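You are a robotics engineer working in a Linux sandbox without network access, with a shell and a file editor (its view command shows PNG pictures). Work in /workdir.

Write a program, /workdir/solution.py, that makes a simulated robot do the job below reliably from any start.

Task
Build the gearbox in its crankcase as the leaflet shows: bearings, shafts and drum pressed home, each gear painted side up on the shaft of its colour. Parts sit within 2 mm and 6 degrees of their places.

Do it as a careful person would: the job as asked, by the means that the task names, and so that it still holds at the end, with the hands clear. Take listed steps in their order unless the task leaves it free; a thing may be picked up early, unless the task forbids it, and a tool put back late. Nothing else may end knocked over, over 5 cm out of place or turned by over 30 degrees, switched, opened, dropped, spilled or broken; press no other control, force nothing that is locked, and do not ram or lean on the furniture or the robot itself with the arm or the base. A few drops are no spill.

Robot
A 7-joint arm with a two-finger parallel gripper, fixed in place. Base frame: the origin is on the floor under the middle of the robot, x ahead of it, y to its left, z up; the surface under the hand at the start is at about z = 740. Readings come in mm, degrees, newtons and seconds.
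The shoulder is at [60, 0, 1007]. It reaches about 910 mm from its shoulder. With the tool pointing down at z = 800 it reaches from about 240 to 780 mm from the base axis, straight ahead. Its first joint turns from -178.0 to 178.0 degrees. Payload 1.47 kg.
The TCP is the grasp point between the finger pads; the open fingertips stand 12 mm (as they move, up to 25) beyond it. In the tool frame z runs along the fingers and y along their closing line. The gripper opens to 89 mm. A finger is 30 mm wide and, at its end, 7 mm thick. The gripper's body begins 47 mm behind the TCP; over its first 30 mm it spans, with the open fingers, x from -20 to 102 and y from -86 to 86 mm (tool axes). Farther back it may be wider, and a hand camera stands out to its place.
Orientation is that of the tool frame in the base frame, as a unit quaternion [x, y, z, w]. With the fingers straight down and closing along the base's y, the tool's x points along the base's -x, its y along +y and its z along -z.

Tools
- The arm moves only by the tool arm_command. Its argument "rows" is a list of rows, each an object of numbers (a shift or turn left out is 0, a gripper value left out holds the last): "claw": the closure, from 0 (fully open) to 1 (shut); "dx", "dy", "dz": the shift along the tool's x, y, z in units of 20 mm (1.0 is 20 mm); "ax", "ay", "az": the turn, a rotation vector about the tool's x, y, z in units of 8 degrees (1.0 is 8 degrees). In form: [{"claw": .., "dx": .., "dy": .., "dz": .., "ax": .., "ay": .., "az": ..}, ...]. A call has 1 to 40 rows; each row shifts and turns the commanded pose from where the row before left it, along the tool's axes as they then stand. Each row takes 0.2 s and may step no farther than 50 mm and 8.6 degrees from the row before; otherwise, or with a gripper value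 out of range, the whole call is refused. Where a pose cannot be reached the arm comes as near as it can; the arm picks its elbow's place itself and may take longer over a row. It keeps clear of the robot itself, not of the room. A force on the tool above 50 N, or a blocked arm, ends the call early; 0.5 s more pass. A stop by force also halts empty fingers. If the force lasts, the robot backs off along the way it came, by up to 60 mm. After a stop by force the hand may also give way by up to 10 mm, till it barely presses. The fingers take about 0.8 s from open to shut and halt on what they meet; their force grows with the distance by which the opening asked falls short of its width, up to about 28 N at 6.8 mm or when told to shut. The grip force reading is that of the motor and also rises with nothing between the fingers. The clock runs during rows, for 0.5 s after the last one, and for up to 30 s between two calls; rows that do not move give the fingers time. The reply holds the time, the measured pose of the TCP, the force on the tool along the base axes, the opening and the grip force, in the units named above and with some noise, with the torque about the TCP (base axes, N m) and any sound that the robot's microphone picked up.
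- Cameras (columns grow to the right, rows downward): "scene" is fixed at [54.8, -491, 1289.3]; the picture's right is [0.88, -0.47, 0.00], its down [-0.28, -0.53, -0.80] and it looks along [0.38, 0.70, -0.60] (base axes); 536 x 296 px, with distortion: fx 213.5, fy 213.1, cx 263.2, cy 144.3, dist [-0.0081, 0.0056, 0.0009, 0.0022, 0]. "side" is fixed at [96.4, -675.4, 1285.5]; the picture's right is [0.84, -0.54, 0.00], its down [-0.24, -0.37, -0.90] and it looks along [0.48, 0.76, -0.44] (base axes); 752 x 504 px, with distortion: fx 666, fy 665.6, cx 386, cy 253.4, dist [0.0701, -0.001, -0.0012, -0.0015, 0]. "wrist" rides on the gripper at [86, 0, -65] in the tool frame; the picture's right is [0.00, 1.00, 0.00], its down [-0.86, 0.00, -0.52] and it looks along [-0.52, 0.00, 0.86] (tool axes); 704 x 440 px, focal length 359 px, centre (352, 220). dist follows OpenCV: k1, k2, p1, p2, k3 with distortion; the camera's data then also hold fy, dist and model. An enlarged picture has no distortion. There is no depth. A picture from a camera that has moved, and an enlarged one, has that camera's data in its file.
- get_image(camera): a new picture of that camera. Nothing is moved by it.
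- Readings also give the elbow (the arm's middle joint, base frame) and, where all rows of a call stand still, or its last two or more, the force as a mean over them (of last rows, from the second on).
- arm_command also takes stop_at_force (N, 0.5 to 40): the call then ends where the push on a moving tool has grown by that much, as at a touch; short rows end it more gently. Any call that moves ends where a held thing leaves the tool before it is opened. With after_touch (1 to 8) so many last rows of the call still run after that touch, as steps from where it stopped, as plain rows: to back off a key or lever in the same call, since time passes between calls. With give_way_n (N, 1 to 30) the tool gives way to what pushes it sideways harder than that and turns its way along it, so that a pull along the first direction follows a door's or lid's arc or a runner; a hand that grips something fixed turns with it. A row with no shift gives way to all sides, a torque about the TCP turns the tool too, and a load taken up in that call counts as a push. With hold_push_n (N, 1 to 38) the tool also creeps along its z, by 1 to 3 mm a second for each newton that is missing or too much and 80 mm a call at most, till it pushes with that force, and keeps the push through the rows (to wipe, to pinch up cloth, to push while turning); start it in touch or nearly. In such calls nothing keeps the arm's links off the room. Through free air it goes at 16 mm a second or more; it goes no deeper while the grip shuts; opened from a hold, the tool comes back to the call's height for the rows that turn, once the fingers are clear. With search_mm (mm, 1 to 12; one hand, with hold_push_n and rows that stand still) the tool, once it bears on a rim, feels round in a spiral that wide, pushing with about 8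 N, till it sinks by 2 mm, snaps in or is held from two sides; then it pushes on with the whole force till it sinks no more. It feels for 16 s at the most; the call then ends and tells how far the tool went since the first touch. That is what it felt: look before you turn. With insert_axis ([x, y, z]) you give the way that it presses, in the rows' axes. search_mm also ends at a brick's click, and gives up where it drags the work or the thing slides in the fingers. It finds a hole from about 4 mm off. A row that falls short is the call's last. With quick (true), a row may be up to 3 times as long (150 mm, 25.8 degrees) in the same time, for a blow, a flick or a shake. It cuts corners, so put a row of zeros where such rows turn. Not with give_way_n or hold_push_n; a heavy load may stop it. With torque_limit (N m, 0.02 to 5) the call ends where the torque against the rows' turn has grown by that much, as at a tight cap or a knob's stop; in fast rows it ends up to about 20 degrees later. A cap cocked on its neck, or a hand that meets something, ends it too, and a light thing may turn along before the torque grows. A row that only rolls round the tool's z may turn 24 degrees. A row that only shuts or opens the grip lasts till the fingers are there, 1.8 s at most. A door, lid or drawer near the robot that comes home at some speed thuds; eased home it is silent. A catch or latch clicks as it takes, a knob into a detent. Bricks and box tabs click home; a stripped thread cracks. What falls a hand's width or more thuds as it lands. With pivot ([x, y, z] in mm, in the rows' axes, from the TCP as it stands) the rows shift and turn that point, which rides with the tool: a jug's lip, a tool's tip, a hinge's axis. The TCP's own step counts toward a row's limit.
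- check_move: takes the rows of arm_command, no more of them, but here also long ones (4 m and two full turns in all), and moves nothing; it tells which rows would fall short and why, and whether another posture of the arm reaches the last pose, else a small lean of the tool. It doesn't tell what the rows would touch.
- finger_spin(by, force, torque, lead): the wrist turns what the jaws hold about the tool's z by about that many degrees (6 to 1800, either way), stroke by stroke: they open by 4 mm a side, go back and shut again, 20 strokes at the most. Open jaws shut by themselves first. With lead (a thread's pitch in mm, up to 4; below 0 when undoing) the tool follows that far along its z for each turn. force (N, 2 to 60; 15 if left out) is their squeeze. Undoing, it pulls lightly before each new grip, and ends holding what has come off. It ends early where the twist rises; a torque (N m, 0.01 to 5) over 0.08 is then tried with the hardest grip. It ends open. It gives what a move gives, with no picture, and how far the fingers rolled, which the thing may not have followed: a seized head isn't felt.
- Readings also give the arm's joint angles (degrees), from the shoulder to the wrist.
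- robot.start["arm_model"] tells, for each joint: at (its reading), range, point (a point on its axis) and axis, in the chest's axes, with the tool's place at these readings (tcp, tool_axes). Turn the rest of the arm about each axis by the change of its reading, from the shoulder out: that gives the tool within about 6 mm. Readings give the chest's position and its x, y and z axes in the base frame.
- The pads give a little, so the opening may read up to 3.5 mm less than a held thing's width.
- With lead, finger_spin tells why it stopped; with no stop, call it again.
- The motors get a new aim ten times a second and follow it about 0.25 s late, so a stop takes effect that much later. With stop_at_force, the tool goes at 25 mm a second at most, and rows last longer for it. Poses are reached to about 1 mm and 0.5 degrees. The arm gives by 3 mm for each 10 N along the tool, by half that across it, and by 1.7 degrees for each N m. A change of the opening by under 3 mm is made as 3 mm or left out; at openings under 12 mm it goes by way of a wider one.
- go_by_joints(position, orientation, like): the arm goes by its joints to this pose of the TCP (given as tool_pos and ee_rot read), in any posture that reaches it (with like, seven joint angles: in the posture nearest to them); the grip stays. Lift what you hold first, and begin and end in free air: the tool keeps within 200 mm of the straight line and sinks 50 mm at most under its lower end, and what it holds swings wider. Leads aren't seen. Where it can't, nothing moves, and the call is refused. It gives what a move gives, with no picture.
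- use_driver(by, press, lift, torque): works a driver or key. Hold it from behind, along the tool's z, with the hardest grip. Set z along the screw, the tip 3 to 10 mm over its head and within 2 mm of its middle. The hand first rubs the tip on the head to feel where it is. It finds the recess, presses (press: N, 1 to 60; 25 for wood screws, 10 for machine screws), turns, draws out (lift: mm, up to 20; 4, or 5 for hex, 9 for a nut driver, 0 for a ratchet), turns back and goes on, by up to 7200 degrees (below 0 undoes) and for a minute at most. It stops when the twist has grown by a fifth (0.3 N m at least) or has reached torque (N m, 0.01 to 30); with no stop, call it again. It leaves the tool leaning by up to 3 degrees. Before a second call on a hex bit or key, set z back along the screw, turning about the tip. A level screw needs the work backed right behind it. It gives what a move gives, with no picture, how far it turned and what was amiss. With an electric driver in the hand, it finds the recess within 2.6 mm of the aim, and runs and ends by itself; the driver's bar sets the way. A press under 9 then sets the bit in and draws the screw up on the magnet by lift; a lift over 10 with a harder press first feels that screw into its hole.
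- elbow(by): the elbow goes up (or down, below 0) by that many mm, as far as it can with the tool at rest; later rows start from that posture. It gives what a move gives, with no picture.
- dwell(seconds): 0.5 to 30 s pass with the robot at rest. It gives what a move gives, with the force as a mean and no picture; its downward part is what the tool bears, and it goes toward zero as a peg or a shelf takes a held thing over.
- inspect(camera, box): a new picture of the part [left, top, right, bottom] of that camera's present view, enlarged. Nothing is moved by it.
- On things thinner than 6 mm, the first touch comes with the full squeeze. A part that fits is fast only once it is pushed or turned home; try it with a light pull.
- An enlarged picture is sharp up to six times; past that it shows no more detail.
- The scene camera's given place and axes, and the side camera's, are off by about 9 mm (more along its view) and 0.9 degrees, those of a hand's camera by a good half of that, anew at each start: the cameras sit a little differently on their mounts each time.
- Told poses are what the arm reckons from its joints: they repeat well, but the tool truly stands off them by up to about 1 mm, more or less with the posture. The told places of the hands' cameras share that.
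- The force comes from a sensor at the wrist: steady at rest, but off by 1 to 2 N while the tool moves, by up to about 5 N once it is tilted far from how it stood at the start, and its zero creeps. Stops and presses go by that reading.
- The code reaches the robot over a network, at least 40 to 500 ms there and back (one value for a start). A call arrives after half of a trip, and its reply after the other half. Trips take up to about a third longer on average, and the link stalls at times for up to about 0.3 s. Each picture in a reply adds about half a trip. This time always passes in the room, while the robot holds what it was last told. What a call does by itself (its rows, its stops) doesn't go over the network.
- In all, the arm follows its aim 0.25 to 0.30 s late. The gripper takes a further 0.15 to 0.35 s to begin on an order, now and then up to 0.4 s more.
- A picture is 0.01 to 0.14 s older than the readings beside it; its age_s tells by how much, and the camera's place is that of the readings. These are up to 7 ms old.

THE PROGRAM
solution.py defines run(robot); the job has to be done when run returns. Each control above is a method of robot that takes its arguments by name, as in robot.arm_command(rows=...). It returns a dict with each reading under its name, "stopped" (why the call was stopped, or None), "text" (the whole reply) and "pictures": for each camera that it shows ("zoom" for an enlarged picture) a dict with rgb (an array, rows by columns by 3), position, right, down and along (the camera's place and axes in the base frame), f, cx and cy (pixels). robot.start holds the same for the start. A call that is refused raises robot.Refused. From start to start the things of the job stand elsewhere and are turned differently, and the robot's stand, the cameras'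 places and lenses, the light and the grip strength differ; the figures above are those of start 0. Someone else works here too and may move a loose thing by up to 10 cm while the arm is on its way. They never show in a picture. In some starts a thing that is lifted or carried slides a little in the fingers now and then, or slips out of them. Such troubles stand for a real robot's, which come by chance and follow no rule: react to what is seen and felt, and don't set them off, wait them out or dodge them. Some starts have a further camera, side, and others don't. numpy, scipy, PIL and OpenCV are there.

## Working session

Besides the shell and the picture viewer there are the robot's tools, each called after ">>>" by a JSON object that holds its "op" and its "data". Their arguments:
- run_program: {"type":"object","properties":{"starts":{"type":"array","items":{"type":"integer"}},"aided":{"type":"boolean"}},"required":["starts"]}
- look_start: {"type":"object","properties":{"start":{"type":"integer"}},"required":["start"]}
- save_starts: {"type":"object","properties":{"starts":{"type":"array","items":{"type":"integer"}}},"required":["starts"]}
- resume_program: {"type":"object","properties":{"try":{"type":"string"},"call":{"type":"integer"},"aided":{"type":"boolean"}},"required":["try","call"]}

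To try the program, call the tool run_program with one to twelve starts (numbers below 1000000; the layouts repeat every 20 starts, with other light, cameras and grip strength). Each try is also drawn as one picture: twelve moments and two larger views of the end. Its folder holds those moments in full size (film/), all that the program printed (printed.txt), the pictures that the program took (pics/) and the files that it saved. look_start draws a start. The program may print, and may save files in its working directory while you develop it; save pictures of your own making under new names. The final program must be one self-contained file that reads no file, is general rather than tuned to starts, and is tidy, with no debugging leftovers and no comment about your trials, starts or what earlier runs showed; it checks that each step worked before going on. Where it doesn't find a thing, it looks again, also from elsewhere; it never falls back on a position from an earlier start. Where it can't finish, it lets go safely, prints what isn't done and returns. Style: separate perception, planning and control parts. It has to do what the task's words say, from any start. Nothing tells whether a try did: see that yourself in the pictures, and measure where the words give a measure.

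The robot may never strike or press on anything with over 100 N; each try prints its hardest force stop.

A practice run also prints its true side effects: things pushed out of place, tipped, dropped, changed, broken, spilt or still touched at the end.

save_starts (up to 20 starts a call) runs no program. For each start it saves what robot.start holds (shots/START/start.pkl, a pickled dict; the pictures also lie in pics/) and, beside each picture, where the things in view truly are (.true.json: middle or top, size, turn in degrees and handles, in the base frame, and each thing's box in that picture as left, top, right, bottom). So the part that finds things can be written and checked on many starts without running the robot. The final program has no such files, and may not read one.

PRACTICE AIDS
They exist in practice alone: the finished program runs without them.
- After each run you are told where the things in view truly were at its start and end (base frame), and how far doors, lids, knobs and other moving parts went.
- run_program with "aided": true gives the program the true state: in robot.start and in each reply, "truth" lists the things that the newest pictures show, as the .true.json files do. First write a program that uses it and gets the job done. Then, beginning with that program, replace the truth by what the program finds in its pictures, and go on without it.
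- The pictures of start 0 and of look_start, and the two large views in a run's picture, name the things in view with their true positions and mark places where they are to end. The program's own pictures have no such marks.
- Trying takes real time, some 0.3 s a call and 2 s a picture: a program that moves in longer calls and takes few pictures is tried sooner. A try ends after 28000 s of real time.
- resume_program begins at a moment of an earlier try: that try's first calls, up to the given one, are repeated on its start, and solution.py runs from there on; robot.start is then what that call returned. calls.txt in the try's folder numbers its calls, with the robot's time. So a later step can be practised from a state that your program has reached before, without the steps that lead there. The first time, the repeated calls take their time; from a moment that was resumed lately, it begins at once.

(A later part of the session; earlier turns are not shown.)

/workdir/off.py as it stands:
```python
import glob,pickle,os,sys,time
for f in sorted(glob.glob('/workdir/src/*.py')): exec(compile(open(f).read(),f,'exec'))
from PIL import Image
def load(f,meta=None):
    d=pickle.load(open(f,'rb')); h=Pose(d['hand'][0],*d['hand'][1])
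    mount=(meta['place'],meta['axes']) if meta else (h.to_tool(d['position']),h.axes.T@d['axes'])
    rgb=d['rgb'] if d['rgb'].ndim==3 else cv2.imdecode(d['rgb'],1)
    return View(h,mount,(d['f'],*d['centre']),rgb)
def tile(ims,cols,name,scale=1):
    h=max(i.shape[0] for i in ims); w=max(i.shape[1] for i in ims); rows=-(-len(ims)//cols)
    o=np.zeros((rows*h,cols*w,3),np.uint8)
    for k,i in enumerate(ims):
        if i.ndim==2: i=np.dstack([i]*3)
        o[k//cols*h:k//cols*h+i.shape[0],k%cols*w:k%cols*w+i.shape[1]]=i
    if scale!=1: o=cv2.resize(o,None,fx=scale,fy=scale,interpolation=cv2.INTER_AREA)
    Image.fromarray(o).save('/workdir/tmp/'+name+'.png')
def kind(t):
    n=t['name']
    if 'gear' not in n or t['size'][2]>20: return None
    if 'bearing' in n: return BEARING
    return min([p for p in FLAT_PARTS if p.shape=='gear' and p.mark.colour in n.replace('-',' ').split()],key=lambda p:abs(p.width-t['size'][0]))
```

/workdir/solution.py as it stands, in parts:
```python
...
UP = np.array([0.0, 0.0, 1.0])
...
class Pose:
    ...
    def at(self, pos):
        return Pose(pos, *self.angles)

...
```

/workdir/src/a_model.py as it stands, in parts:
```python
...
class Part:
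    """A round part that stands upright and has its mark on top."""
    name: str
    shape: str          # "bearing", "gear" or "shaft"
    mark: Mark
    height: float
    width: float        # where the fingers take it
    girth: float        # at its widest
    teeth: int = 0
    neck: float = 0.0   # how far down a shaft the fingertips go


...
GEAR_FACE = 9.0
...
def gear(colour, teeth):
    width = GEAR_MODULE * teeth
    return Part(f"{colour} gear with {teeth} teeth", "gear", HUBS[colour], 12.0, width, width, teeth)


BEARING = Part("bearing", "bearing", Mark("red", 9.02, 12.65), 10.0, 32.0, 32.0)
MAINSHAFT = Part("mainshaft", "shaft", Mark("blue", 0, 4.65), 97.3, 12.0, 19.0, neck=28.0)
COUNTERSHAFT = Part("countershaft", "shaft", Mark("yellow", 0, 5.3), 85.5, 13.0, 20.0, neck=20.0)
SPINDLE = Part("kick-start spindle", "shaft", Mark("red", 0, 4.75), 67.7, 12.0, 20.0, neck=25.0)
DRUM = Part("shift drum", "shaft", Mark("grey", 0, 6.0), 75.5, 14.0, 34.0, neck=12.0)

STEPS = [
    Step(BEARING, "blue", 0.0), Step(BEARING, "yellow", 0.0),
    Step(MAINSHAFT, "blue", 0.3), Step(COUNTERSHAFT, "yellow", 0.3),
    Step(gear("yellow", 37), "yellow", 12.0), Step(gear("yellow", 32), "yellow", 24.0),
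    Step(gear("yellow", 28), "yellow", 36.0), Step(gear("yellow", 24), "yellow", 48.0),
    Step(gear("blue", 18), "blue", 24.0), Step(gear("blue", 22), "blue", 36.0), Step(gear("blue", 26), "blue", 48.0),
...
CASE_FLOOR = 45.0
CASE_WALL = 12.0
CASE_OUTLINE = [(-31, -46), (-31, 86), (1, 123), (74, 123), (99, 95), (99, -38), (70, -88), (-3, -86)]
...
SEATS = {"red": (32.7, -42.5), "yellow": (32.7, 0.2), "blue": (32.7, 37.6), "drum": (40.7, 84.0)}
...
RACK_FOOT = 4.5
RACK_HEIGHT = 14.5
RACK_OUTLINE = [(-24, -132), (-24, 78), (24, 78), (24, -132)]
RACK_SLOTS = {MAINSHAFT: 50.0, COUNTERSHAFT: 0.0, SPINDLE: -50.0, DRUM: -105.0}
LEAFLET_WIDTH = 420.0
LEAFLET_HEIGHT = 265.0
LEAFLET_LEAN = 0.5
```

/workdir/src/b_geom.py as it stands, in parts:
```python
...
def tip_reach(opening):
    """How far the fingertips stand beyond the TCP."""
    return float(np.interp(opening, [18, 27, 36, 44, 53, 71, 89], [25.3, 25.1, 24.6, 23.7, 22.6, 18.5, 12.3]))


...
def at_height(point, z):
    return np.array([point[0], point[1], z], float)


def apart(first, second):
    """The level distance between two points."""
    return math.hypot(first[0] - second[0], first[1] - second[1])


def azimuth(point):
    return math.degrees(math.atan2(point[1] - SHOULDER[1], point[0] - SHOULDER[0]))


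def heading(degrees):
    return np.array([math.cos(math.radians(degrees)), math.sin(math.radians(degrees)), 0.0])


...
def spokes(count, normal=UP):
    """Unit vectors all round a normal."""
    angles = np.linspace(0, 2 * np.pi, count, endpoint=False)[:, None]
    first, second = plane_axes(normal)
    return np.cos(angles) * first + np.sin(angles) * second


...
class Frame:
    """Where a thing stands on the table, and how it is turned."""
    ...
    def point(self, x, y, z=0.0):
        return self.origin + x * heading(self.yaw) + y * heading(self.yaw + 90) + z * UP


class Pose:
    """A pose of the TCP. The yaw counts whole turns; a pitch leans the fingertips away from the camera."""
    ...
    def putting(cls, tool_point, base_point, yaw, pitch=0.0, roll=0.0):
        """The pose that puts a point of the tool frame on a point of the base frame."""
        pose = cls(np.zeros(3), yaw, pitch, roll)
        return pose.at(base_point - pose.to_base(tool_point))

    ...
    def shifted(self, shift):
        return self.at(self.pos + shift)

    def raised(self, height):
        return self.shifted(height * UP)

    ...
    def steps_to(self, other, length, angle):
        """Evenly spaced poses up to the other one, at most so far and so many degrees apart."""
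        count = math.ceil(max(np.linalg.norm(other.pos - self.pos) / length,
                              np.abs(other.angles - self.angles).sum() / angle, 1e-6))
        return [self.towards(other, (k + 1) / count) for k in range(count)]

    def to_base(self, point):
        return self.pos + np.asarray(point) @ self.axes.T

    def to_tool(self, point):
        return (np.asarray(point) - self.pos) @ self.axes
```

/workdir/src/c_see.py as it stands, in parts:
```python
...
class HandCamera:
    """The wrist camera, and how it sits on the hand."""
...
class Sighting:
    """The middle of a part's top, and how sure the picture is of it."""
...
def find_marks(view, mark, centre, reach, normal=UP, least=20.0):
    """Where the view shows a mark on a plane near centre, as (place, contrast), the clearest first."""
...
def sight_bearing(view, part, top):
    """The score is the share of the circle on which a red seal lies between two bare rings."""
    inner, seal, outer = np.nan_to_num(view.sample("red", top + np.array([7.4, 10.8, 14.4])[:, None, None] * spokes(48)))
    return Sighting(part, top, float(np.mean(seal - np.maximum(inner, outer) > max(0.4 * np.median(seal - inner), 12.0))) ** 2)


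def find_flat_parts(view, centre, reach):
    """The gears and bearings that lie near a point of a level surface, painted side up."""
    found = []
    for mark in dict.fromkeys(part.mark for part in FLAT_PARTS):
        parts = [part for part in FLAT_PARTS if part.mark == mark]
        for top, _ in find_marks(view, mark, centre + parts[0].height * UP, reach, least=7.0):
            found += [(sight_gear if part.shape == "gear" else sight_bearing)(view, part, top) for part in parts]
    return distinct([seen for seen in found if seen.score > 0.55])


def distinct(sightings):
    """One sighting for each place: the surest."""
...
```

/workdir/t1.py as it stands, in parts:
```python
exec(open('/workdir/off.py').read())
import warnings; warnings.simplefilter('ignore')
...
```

View /workdir/tmp/a.png

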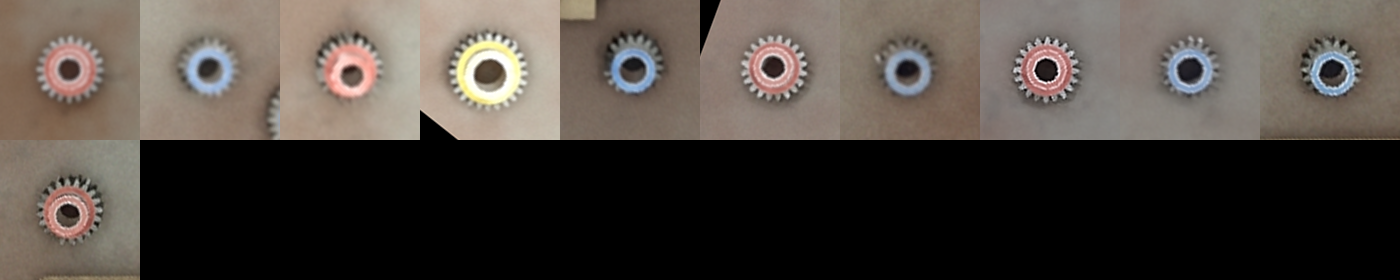

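```bash
cd /workdir && python3 - <<'E'
p='/workdir/src/c_see.py'; s=open(p).read()
s=s.replace('''        for top, _ in find_marks(view, mark, centre + parts[0].height * UP, reach, least=7.0):
            found += [(sight_gear if part.shape == "gear" else sight_bearing)(view, part, top) for part in parts]
    return distinct([seen for seen in found if seen.score > 0.55])''','''        for top, contrast in find_marks(view, mark, centre + parts[0].height * UP, reach, least=7.0):
            for part in parts:
                seen = (sight_gear if part.shape == "gear" else sight_bearing)(view, part, top)
                found.append(replace(seen, score=seen.score + min(contrast, 40.0) / 200))
    return distinct([seen for seen in found if seen.score > 0.52])''')
s=s.replace("max(0.4 * np.median(seal - inner), 12.0))) ** 2)","max(0.4 * np.median(seal - inner), 12.0))) ** 3)")
open(p,'w').write(s)
p='/workdir/src/a_model.py'; s=open(p).read()
s=s.replace('''    teeth: int = 0
    neck: float = 0.0   # how far down a shaft the fingertips go
''','''    neck: float         # how far below its top the fingertips go
    teeth: int = 0
''').replace("12.0, width, width, teeth)","12.0, width, width, 10.0, teeth)").replace("10.0, 32.0, 32.0)","10.0, 32.0, 32.0, 6.0)").replace("neck=28.0","28.0").replace("neck=20.0","20.0").replace("neck=25.0","25.0").replace("neck=12.0","13.0")
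open(p,'w').write(s)
E
cat > src/d_plan.py <<'E'
# ======================================================================================
# Planning
# ======================================================================================

HOVER = 45.0            # over a grasp, to look before going down
SPARE_OPENING = 10.0    # the open fingers, beyond a part's width
ARM_LENGTH = 637.0      # from the shoulder to the wrist's last bend, with a margin


@dataclass
class Hold:
    """How a part sits in the fingers: its top in the tool frame, and the tool's lean that keeps it upright."""
    part: Part
    top: np.ndarray
    pitch: float
    roll: float = 0.0
    mark: Mark = None

    @classmethod
    def planned(cls, part, pitch):
        """The fingertips' lower corner goes down to the part's neck; a flat part is taken near that corner."""
        lean = math.radians(pitch)
        aside = 0.0 if part.shape == "shaft" else float(np.clip(0.5 * pitch, -8, 8))
        depth = part.neck - (15 - abs(aside)) * abs(math.sin(lean))
        top = np.array([aside, 0, tip_reach(part.width)]) + depth * Pose(np.zeros(3), 0, pitch).to_tool(UP)
        return cls(part, top, pitch, 0.0, part.mark)

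    @property
    def axis(self):
        return Pose(np.zeros(3), 0, self.pitch, self.roll).to_tool(UP)

    def pose(self, top, yaw):
        """The hand's pose that stands the part upright with its top there."""
        return Pose.putting(self.top, top, yaw, self.pitch, self.roll)

    def box(self):
        ends = np.array([self.top, self.top - self.part.height * self.axis])
        reach = [self.part.girth / 2, self.part.girth / 2, self.part.girth / 2 * abs(self.axis[0])]
        return ends.min(0) - reach, ends.max(0) + reach


def hand_boxes(opening, hold=None):
    """The hand as boxes in the tool frame, by their low and high corners; only the half with y above 0."""
    half, tip = opening / 2, tip_reach(opening)
    boxes = [((-15, half, tip - 38), (15, half + 7, tip)),
             ((-13, half, tip - 42), (13, half + 14, tip - 9)),
             ((-17, half, -47), (17, half + 22, tip - 36)),
             ((-20, 8, -77), (20, 56 + 0.34 * opening, tip - 55)),
             ((-20, 0, -77), (20, 53, -47)),
             ((20, 0, -110), (105, 48, -47)),
             ((-60, 0, -260), (50, 55, -77))]
    return np.array(boxes + ([hold.box()] if hold else []), float)


def clearance(pose, boxes, points):
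    """The least distance from the hand's boxes to any of the points."""
    local = pose.to_tool(points)
    local[:, 1] = np.abs(local[:, 1])
    local = local[(np.abs(local[:, 0]) < 130) & (local[:, 1] < 110) & (local[:, 2] < boxes[:, 1, 2].max() + 25)]
    outside = np.maximum(np.maximum(boxes[:, None, 0] - local, local - boxes[:, None, 1]), 0)
    return float(np.sqrt(np.min(np.sum(outside ** 2, -1), initial=25.0 ** 2)))


def hides(points, eye, target):
    """Whether any of the points stands in the line of sight."""
    line = eye - target
    shares = np.clip((points - target) @ line / (line @ line), 0.05, 1)
    return bool(np.any(np.linalg.norm(points - target - shares[:, None] * line, axis=1) < 11))


def reachable(pose):
    """Whether the arm is long enough and its last joint stays within its range."""
    wrist = pose.to_base([0, 0, -247.0]) - SHOULDER
    along = wrist @ pose.axes[:, 2]
    stretch = math.hypot(along, math.sqrt(wrist @ wrist - along ** 2) - 76.0)
    return stretch < ARM_LENGTH and apart(pose.pos, SHOULDER) > 250 and 15 < pose.yaw - azimuth(pose.pos) < 345


def solid(corners, top):
    """Points on the walls and the lid of an upright solid with these corners at its foot."""
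    corners = np.array(corners, float)
    rim = np.concatenate([np.linspace(a, b, math.ceil(apart(a, b) / 4), endpoint=False)
                          for a, b in zip(corners, np.roll(corners, -1, 0))])
    middle, foot = corners.mean(0), corners[0, 2]
    walls = [rim + (z - foot) * UP for z in np.linspace(foot, top, math.ceil((top - foot) / 7) + 1)]
    rings = math.ceil(max(apart(corner, middle) for corner in corners) / 8)
    lid = [middle + (rim[::2] - middle) * share + (top - foot) * UP for share in np.arange(rings) / rings]
    return np.concatenate(walls + lid)


def post(top, width, height):
    return solid(top - height * UP + width / 2 * spokes(16), top[2])


def outline(seen):
    """Points on a part; a shaft is slim where it is gripped."""
    part = seen.part
    if part.shape != "shaft":
        return np.r_[post(seen.top - (part.height - min(part.height, GEAR_FACE + 1)) * UP, part.girth, GEAR_FACE),
                     post(seen.top, 2 * part.mark.outer, 1)]
    slim = part.neck + 2 if part is DRUM else part.height - 20
    return np.r_[post(seen.top, part.width + (part is not DRUM) * 2, slim), post(seen.top - slim * UP, part.girth, part.height - slim)]


class Bench:
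    """What stands where."""

    def __init__(self, case):
        self.case, self.rack, self.leaflet = case, None, None
        self.loose, self.fitted = [], {}

    @property
    def table(self):
        return self.case.origin[2] - CASE_FLOOR

    def slot(self, part):
        """Where a shaft's top is while it stands in the rack."""
        return self.rack.point(0, RACK_SLOTS[part], RACK_FOOT + part.height)

    def home(self, step):
        """Where a part's top is to end; a gear follows its shaft as that was seen to stand."""
        top = self.case.point(*SEATS[step.seat], step.rise + step.part.height)
        return at_height(self.shaft_top(step.seat), top[2]) if step.part.shape == "gear" else top

    def shaft_top(self, seat):
        return next(seen.top for step, seen in self.fitted.items() if step.seat == seat and step.part.shape == "shaft")

    def note(self, sightings):
        """Takes in new sightings of loose parts; a gear that is clearly seen elsewhere has been moved."""
        for seen in sightings:
            if self.is_free(seen.top):
                self.loose = [old for old in self.loose if old.part.shape == "shaft" or not self._outdates(seen, old)]
                if all(apart(old.top, seen.top) > 15 for old in self.loose):
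                    self.loose.append(seen)

    @staticmethod
    def _outdates(seen, old):
        if apart(seen.top, old.top) <= 15:
            return seen.score > min(old.score, 0.8)
        return seen.part == old.part and seen.part.shape == "gear" and seen.score > 0.8

    def forget(self, seen):
        self.loose = [old for old in self.loose if old is not seen]

    def is_free(self, point):
        """Whether a point is on the open table, rather than in the case or on the leaflet."""
        corners = np.float32([self.case.point(*corner)[:2] for corner in CASE_OUTLINE])
        if cv2.pointPolygonTest(corners, (float(point[0]), float(point[1])), False) >= 0:
            return False
        if self.leaflet is None:
            return True
        behind, aside = ((point - self.leaflet.origin) @ heading(self.leaflet.yaw + angle) for angle in (0, 90))
        return behind < 0 or abs(aside) > LEAFLET_WIDTH / 2 + 0.5 * behind

    def obstacles(self, without=None, case=True):
        """Points on everything that the hand has to keep off."""
        clouds = [outline(seen) for seen in self.loose + list(self.fitted.values()) if seen is not without]
        if case:
            clouds.append(solid([self.case.point(x, y, -CASE_FLOOR) for x, y in CASE_OUTLINE], self.case.origin[2] + CASE_WALL))
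        if self.rack:
            clouds.append(solid([self.rack.point(x, y) for x, y in RACK_OUTLINE], self.table + RACK_HEIGHT))
        if self.leaflet:
            side, up = np.mgrid[-LEAFLET_WIDTH / 2 - 15:LEAFLET_WIDTH / 2 + 16:9, 0:LEAFLET_HEIGHT + 1:9].reshape(2, -1, 1)
            clouds.append(self.leaflet.point(LEAFLET_LEAN * up - 5, side, up))
        return np.concatenate(clouds + [np.zeros((1, 3))])


def nearby(points, centre, reach=220.0):
    return points[np.hypot(*(points[:, :2] - centre[:2]).T) < reach]


def plan_release(bench, step, hold, yaw):
    """The lowest pose at which the hand can open with the part over its home, and how far short of home that is."""
    home = hold.pose(bench.home(step), yaw)
    points = nearby(bench.obstacles(case=False), home.pos)
    if step.part.shape == "bearing":
        return home, 0.0
    boxes = hand_boxes(step.part.width + 7), hand_boxes(step.part.width)
    for short in np.arange(0, 60, 1.0):
        if all(clearance(home.raised(short), shape, points) > 0.9 for shape in boxes):
            return home.raised(short), short
    return home.raised(60), 60.0


def plan_placing(bench, step, hold):
    """The yaw at which to fit a part that is held like this, or None if the hand has no room."""
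    allowed = {"bearing": 0, "gear": 6, "shaft": 0}[step.part.shape]
    if step.part.shape == "bearing" and abs(hold.pitch) > 12:
        return None
    for yaw in bench.case.yaw + np.array([90, 270]):
        pose, short = plan_release(bench, step, hold, yaw)
        if short <= allowed and reachable(pose):
            return float(yaw)
    return None


@dataclass
class Grasp:
    hold: Hold
    pose: Pose
    opening: float
    room: float


def plan_grasp(bench, seen, eye, usable=lambda hold: True):
    """The most upright grasp with room round it that leaves the part in sight of the camera at eye, or None."""
    part, points = seen.part, nearby(bench.obstacles(without=seen), seen.top)
    best, best_worth = None, -math.inf
    for pitch in sorted(range(-32, 33, 2), key=abs):
        if 14 - 0.35 * abs(pitch) < best_worth:
            break
        hold = Hold.planned(part, pitch)
        poses = [hold.pose(seen.top, yaw) for yaw in range(-60, 420, 6)]
        poses = [pose for pose in poses if reachable(pose) and reachable(pose.raised(HOVER + 15))]
        if not poses or not usable(hold):
            continue
        for pose, spare in itertools.product(poses, (SPARE_OPENING, 6.0)):
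            room = clearance(pose, hand_boxes(part.width + spare), points)
            worth = min(room, 9.0) + 0.5 * spare - 0.35 * abs(pitch) - 0.012 * abs(pose.yaw - bench.case.yaw - 90)
            if room > 1.5 and worth > best_worth and not hides(points, pose.raised(HOVER).to_base(eye), seen.top):
                best, best_worth = Grasp(hold, pose, part.width + spare, room), worth
    return best


def plan_parking(bench, near):
    """A free spot of the table, within easy reach and not far from a point."""
    points = bench.obstacles()
    spots = [at_height(SHOULDER + radius * heading(angle), bench.table)
             for radius in range(400, 601, 20) for angle in range(-30, 42, 3)]
    return max(spots, key=lambda spot: min(np.hypot(*(points[:, :2] - spot[:2]).T).min(), 75.0) - 0.03 * apart(spot, near))


def drawn_in(pose, z, pull):
    """The pose lifted to z and drawn towards the shoulder by pull, or by as much more as the reach asks."""
    pose, inward = pose.at(at_height(pose.pos, max(z, pose.pos[2]))), -heading(azimuth(pose.pos))
    return next(filter(reachable, (pose.shifted(more * inward) for more in range(pull, pull + 150, 5))), pose)


def plan_path(bench, start, goal, boxes):
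    """Poses that lead up, across and down to the goal, no higher than the things on the way ask."""
    points = bench.obstacles()
    low = max(start.pos[2], goal.pos[2])
    for rise, pull in sorted(itertools.product(range(0, 200, 15), (0, 60, 120)), key=sum):
        across = [drawn_in(start, low + rise, 0), drawn_in(start, low + rise, pull),
                  drawn_in(goal, low + rise, pull), drawn_in(goal, low + rise, 0)]
        way = [pose for first, second in zip(across, across[1:]) for pose in first.steps_to(second, 15, 8)]
        if all(reachable(pose) and clearance(pose, boxes, points) > 12 for pose in way):
            return across + [goal]
    return [drawn_in(start, low + 120, 0), drawn_in(start, low + 180, 100), drawn_in(goal, low + 180, 100), drawn_in(goal, low + 120, 0), goal]


E
cat > t2.py <<'E'
exec(open('/workdir/off.py').read())
import json
def bench_of(s):
    T={}
    for f in glob.glob('shots/%d/pics/*.true.json'%s):
        j=json.load(open(f)); j=j if isinstance(j,list) else j.get('things',j)
        for t in j: T[(t['name'],tuple(t['centre']))]=t
    b=Bench(Frame(np.array([602.3,37.3,785]),0.)); b.rack=Frame(np.array([740,-190,740.]),0.)
    for t in T.values():
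        k=kind(t)
        if k: b.loose.append(Sighting(k,at_height(t['centre'],740+k.height)))
        if t['name']=='leaflet': b.leaflet=Frame(at_height(t['centre'],740)-94*heading(t['yaw']+90),t['yaw']+90)
    b.loose+=[Sighting(p,b.slot(p)) for p in RACK_SLOTS]
    return b
if __name__=='__main__':
  for s in range(20):
    b=bench_of(s); out=[]; t0=time.time()
    for st in STEPS:
        seen=[x for x in b.loose if x.part==st.part]
        if not seen: out.append('--'); b.fitted[st]=Sighting(st.part,b.home(st)); continue
        seen=seen[0]; g=plan_grasp(b,seen,HandCamera.NOMINAL[0],lambda h:plan_placing(b,st,h) is not None); tag=''
        if g is None: g=plan_grasp(b,seen,HandCamera.NOMINAL[0]); tag='R'
        if g is None: out.append('NONE%s'%seen.top[:2])
        else:
            y=plan_placing(b,st,g.hold)
            if s==0 or g.hold.pitch and st.part.shape!='shaft' or g.room<6 or tag: out.append('%s%d:%s y%d p%d c%.0f o%d %s'%(tag,STEPS.index(st),seen.top[:2].astype(int),g.pose.yaw,g.hold.pitch,g.room,g.opening-st.part.width,y and (int(y),int(plan_release(b,st,g.hold,y)[1]))))
        b.forget(seen); b.fitted[st]=Sighting(st.part,b.home(st))
    print(s,round(time.time()-t0),' | '.join(out))
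E
python3 t2.py
```

```text
0 3 0:[ 686 -114] y330 p4 c9 o10 (90, 0) | 1:[ 452 -139] y90 p0 c25 o10 (90, 0) | 2:[ 740 -140] y90 p0 c25 o10 (90, 0) | 3:[ 740 -190] y126 p-2 c21 o10 (90, 0) | 4:[729 323] y90 p26 c25 o10 (90, 2) | 5:[517 132] y126 p0 c10 o10 (90, 6) | 6:[585 210] y90 p0 c16 o10 (90, 0) | 7:[510 366] y90 p0 c25 o10 (90, 0) | 8:[609 -93] y90 p0 c22 o10 (90, 1) | 9:[538 280] y90 p0 c25 o10 (90, 0) | 10:[532 -48] y60 p0 c13 o10 (90, 0) | 11:[ 740 -240] y138 p-4 c13 o10 (90, 0) | 12:[ 676 -320] y48 p0 c11 o10 (90, 0) | 13:[ 740 -295] y132 p-10 c25 o10 (90, 0)
1 1 4:[689 371] y90 p26 c13 o10 (90, 2)
2 1 4:[768 351] y60 p26 c15 o10 (90, 2)
3 1 4:[816 198] y150 p-26 c25 o10 (270, 2)
4 3 0:[ 682 -106] y312 p4 c9 o10 (90, 0) | 4:[702 347] y90 p26 c22 o10 (90, 2)
5 2 4:[682 309] y90 p26 c13 o10 (90, 2) | 6:[740 204] y90 p2 c13 o10 (90, 0) | 7:[659 389] y84 p2 c25 o10 (90, 0) | 8:[787 -91] y18 p6 c16 o10 (90, 0)
6 2 4:[679 343] y90 p26 c19 o10 (90, 2)
7 2 4:[672 332] y90 p26 c15 o10 (90, 2)
8 2 4:[688 346] y90 p26 c13 o10 (90, 2)
9 1 4:[812 293] y42 p26 c15 o10 (90, 2)
10 1 4:[763 345] y66 p26 c15 o10 (90, 2) | 7:[645 422] y78 p4 c25 o10 (90, 0)
11 1 4:[792 234] y144 p-26 c25 o10 (270, 2)
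12 1 4:[775 318] y66 p26 c13 o10 (90, 2)
13 2 4:[677 318] y90 p26 c15 o10 (90, 2) | 7:[644 404] y90 p2 c25 o10 (90, 0)
14 2 0:[714 -30] y150 p4 c9 o10 (90, 0) | 4:[687 376] y90 p26 c15 o10 (90, 2)
15 1 4:[715 366] y90 p26 c14 o10 (90, 2)
16 1 4:[802 191] y144 p-26 c25 o10 (270, 2)
17 2 4:[663 311] y90 p26 c16 o10 (90, 2) | 6:[780 133] y168 p-6 c25 o10 (90, 0)
18 2 4:[709 325] y90 p26 c15 o10 (90, 2)
19 2 4:[713 362] y90 p26 c25 o10 (90, 2)
```

```bash
cd /workdir && sed -i 's/((-20, 8, -77), (20, 56/((-20, 14, -77), (20, 56/' src/d_plan.py && python3 t2.py
```

```text
0 2 0:[ 686 -114] y330 p4 c9 o10 (90, 0) | 1:[ 452 -139] y90 p0 c25 o10 (90, 0) | 2:[ 740 -140] y90 p0 c25 o10 (90, 0) | 3:[ 740 -190] y126 p-2 c21 o10 (90, 0) | 4:[729 323] y60 p10 c25 o10 (90, 3) | 5:[517 132] y126 p0 c10 o10 (90, 0) | 6:[585 210] y90 p0 c16 o10 (90, 0) | 7:[510 366] y90 p0 c25 o10 (90, 0) | 8:[609 -93] y90 p0 c22 o10 (90, 1) | 9:[538 280] y90 p0 c25 o10 (90, 0) | 10:[532 -48] y60 p0 c13 o10 (90, 0) | 11:[ 740 -240] y138 p-4 c13 o10 (90, 0) | 12:[ 676 -320] y48 p0 c11 o10 (90, 0) | 13:[ 740 -295] y132 p-10 c25 o10 (90, 0)
1 1 4:[689 371] y66 p6 c25 o10 (90, 3)
2 1 4:[768 351] y48 p22 c20 o10 (90, 0)
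3 1 4:[816 198] y180 p-18 c25 o10 (270, 1)
4 2 0:[ 682 -106] y312 p4 c9 o10 (90, 0) | 4:[702 347] y66 p6 c25 o10 (90, 3)
5 1 6:[740 204] y90 p2 c13 o10 (90, 0) | 7:[659 389] y84 p2 c25 o10 (90, 0) | 8:[787 -91] y18 p6 c16 o10 (90, 0)
6 1 
7 1 
8 1 4:[688 346] y60 p2 c25 o10 (90, 4)
9 1 4:[812 293] y42 p26 c15 o10 (90, 0)
10 1 4:[763 345] y48 p20 c25 o10 (90, 0) | 7:[645 422] y78 p4 c25 o10 (90, 0)
11 1 4:[792 234] y42 p16 c18 o10 (90, 2)
12 1 4:[775 318] y48 p20 c24 o10 (90, 0)
13 1 7:[644 404] y90 p2 c25 o10 (90, 0)
14 1 0:[714 -30] y150 p4 c9 o10 (90, 0) | 4:[687 376] y60 p6 c25 o10 (90, 3)
15 1 4:[715 366] y60 p12 c25 o10 (90, 2)
16 1 4:[802 191] y186 p-14 c25 o10 (270, 4)
17 1 6:[780 133] y168 p-6 c25 o10 (90, 0)
18 1 4:[709 325] y42 p4 c25 o10 (90, 4)
19 1 4:[713 362] y54 p10 c25 o10 (90, 3)
```

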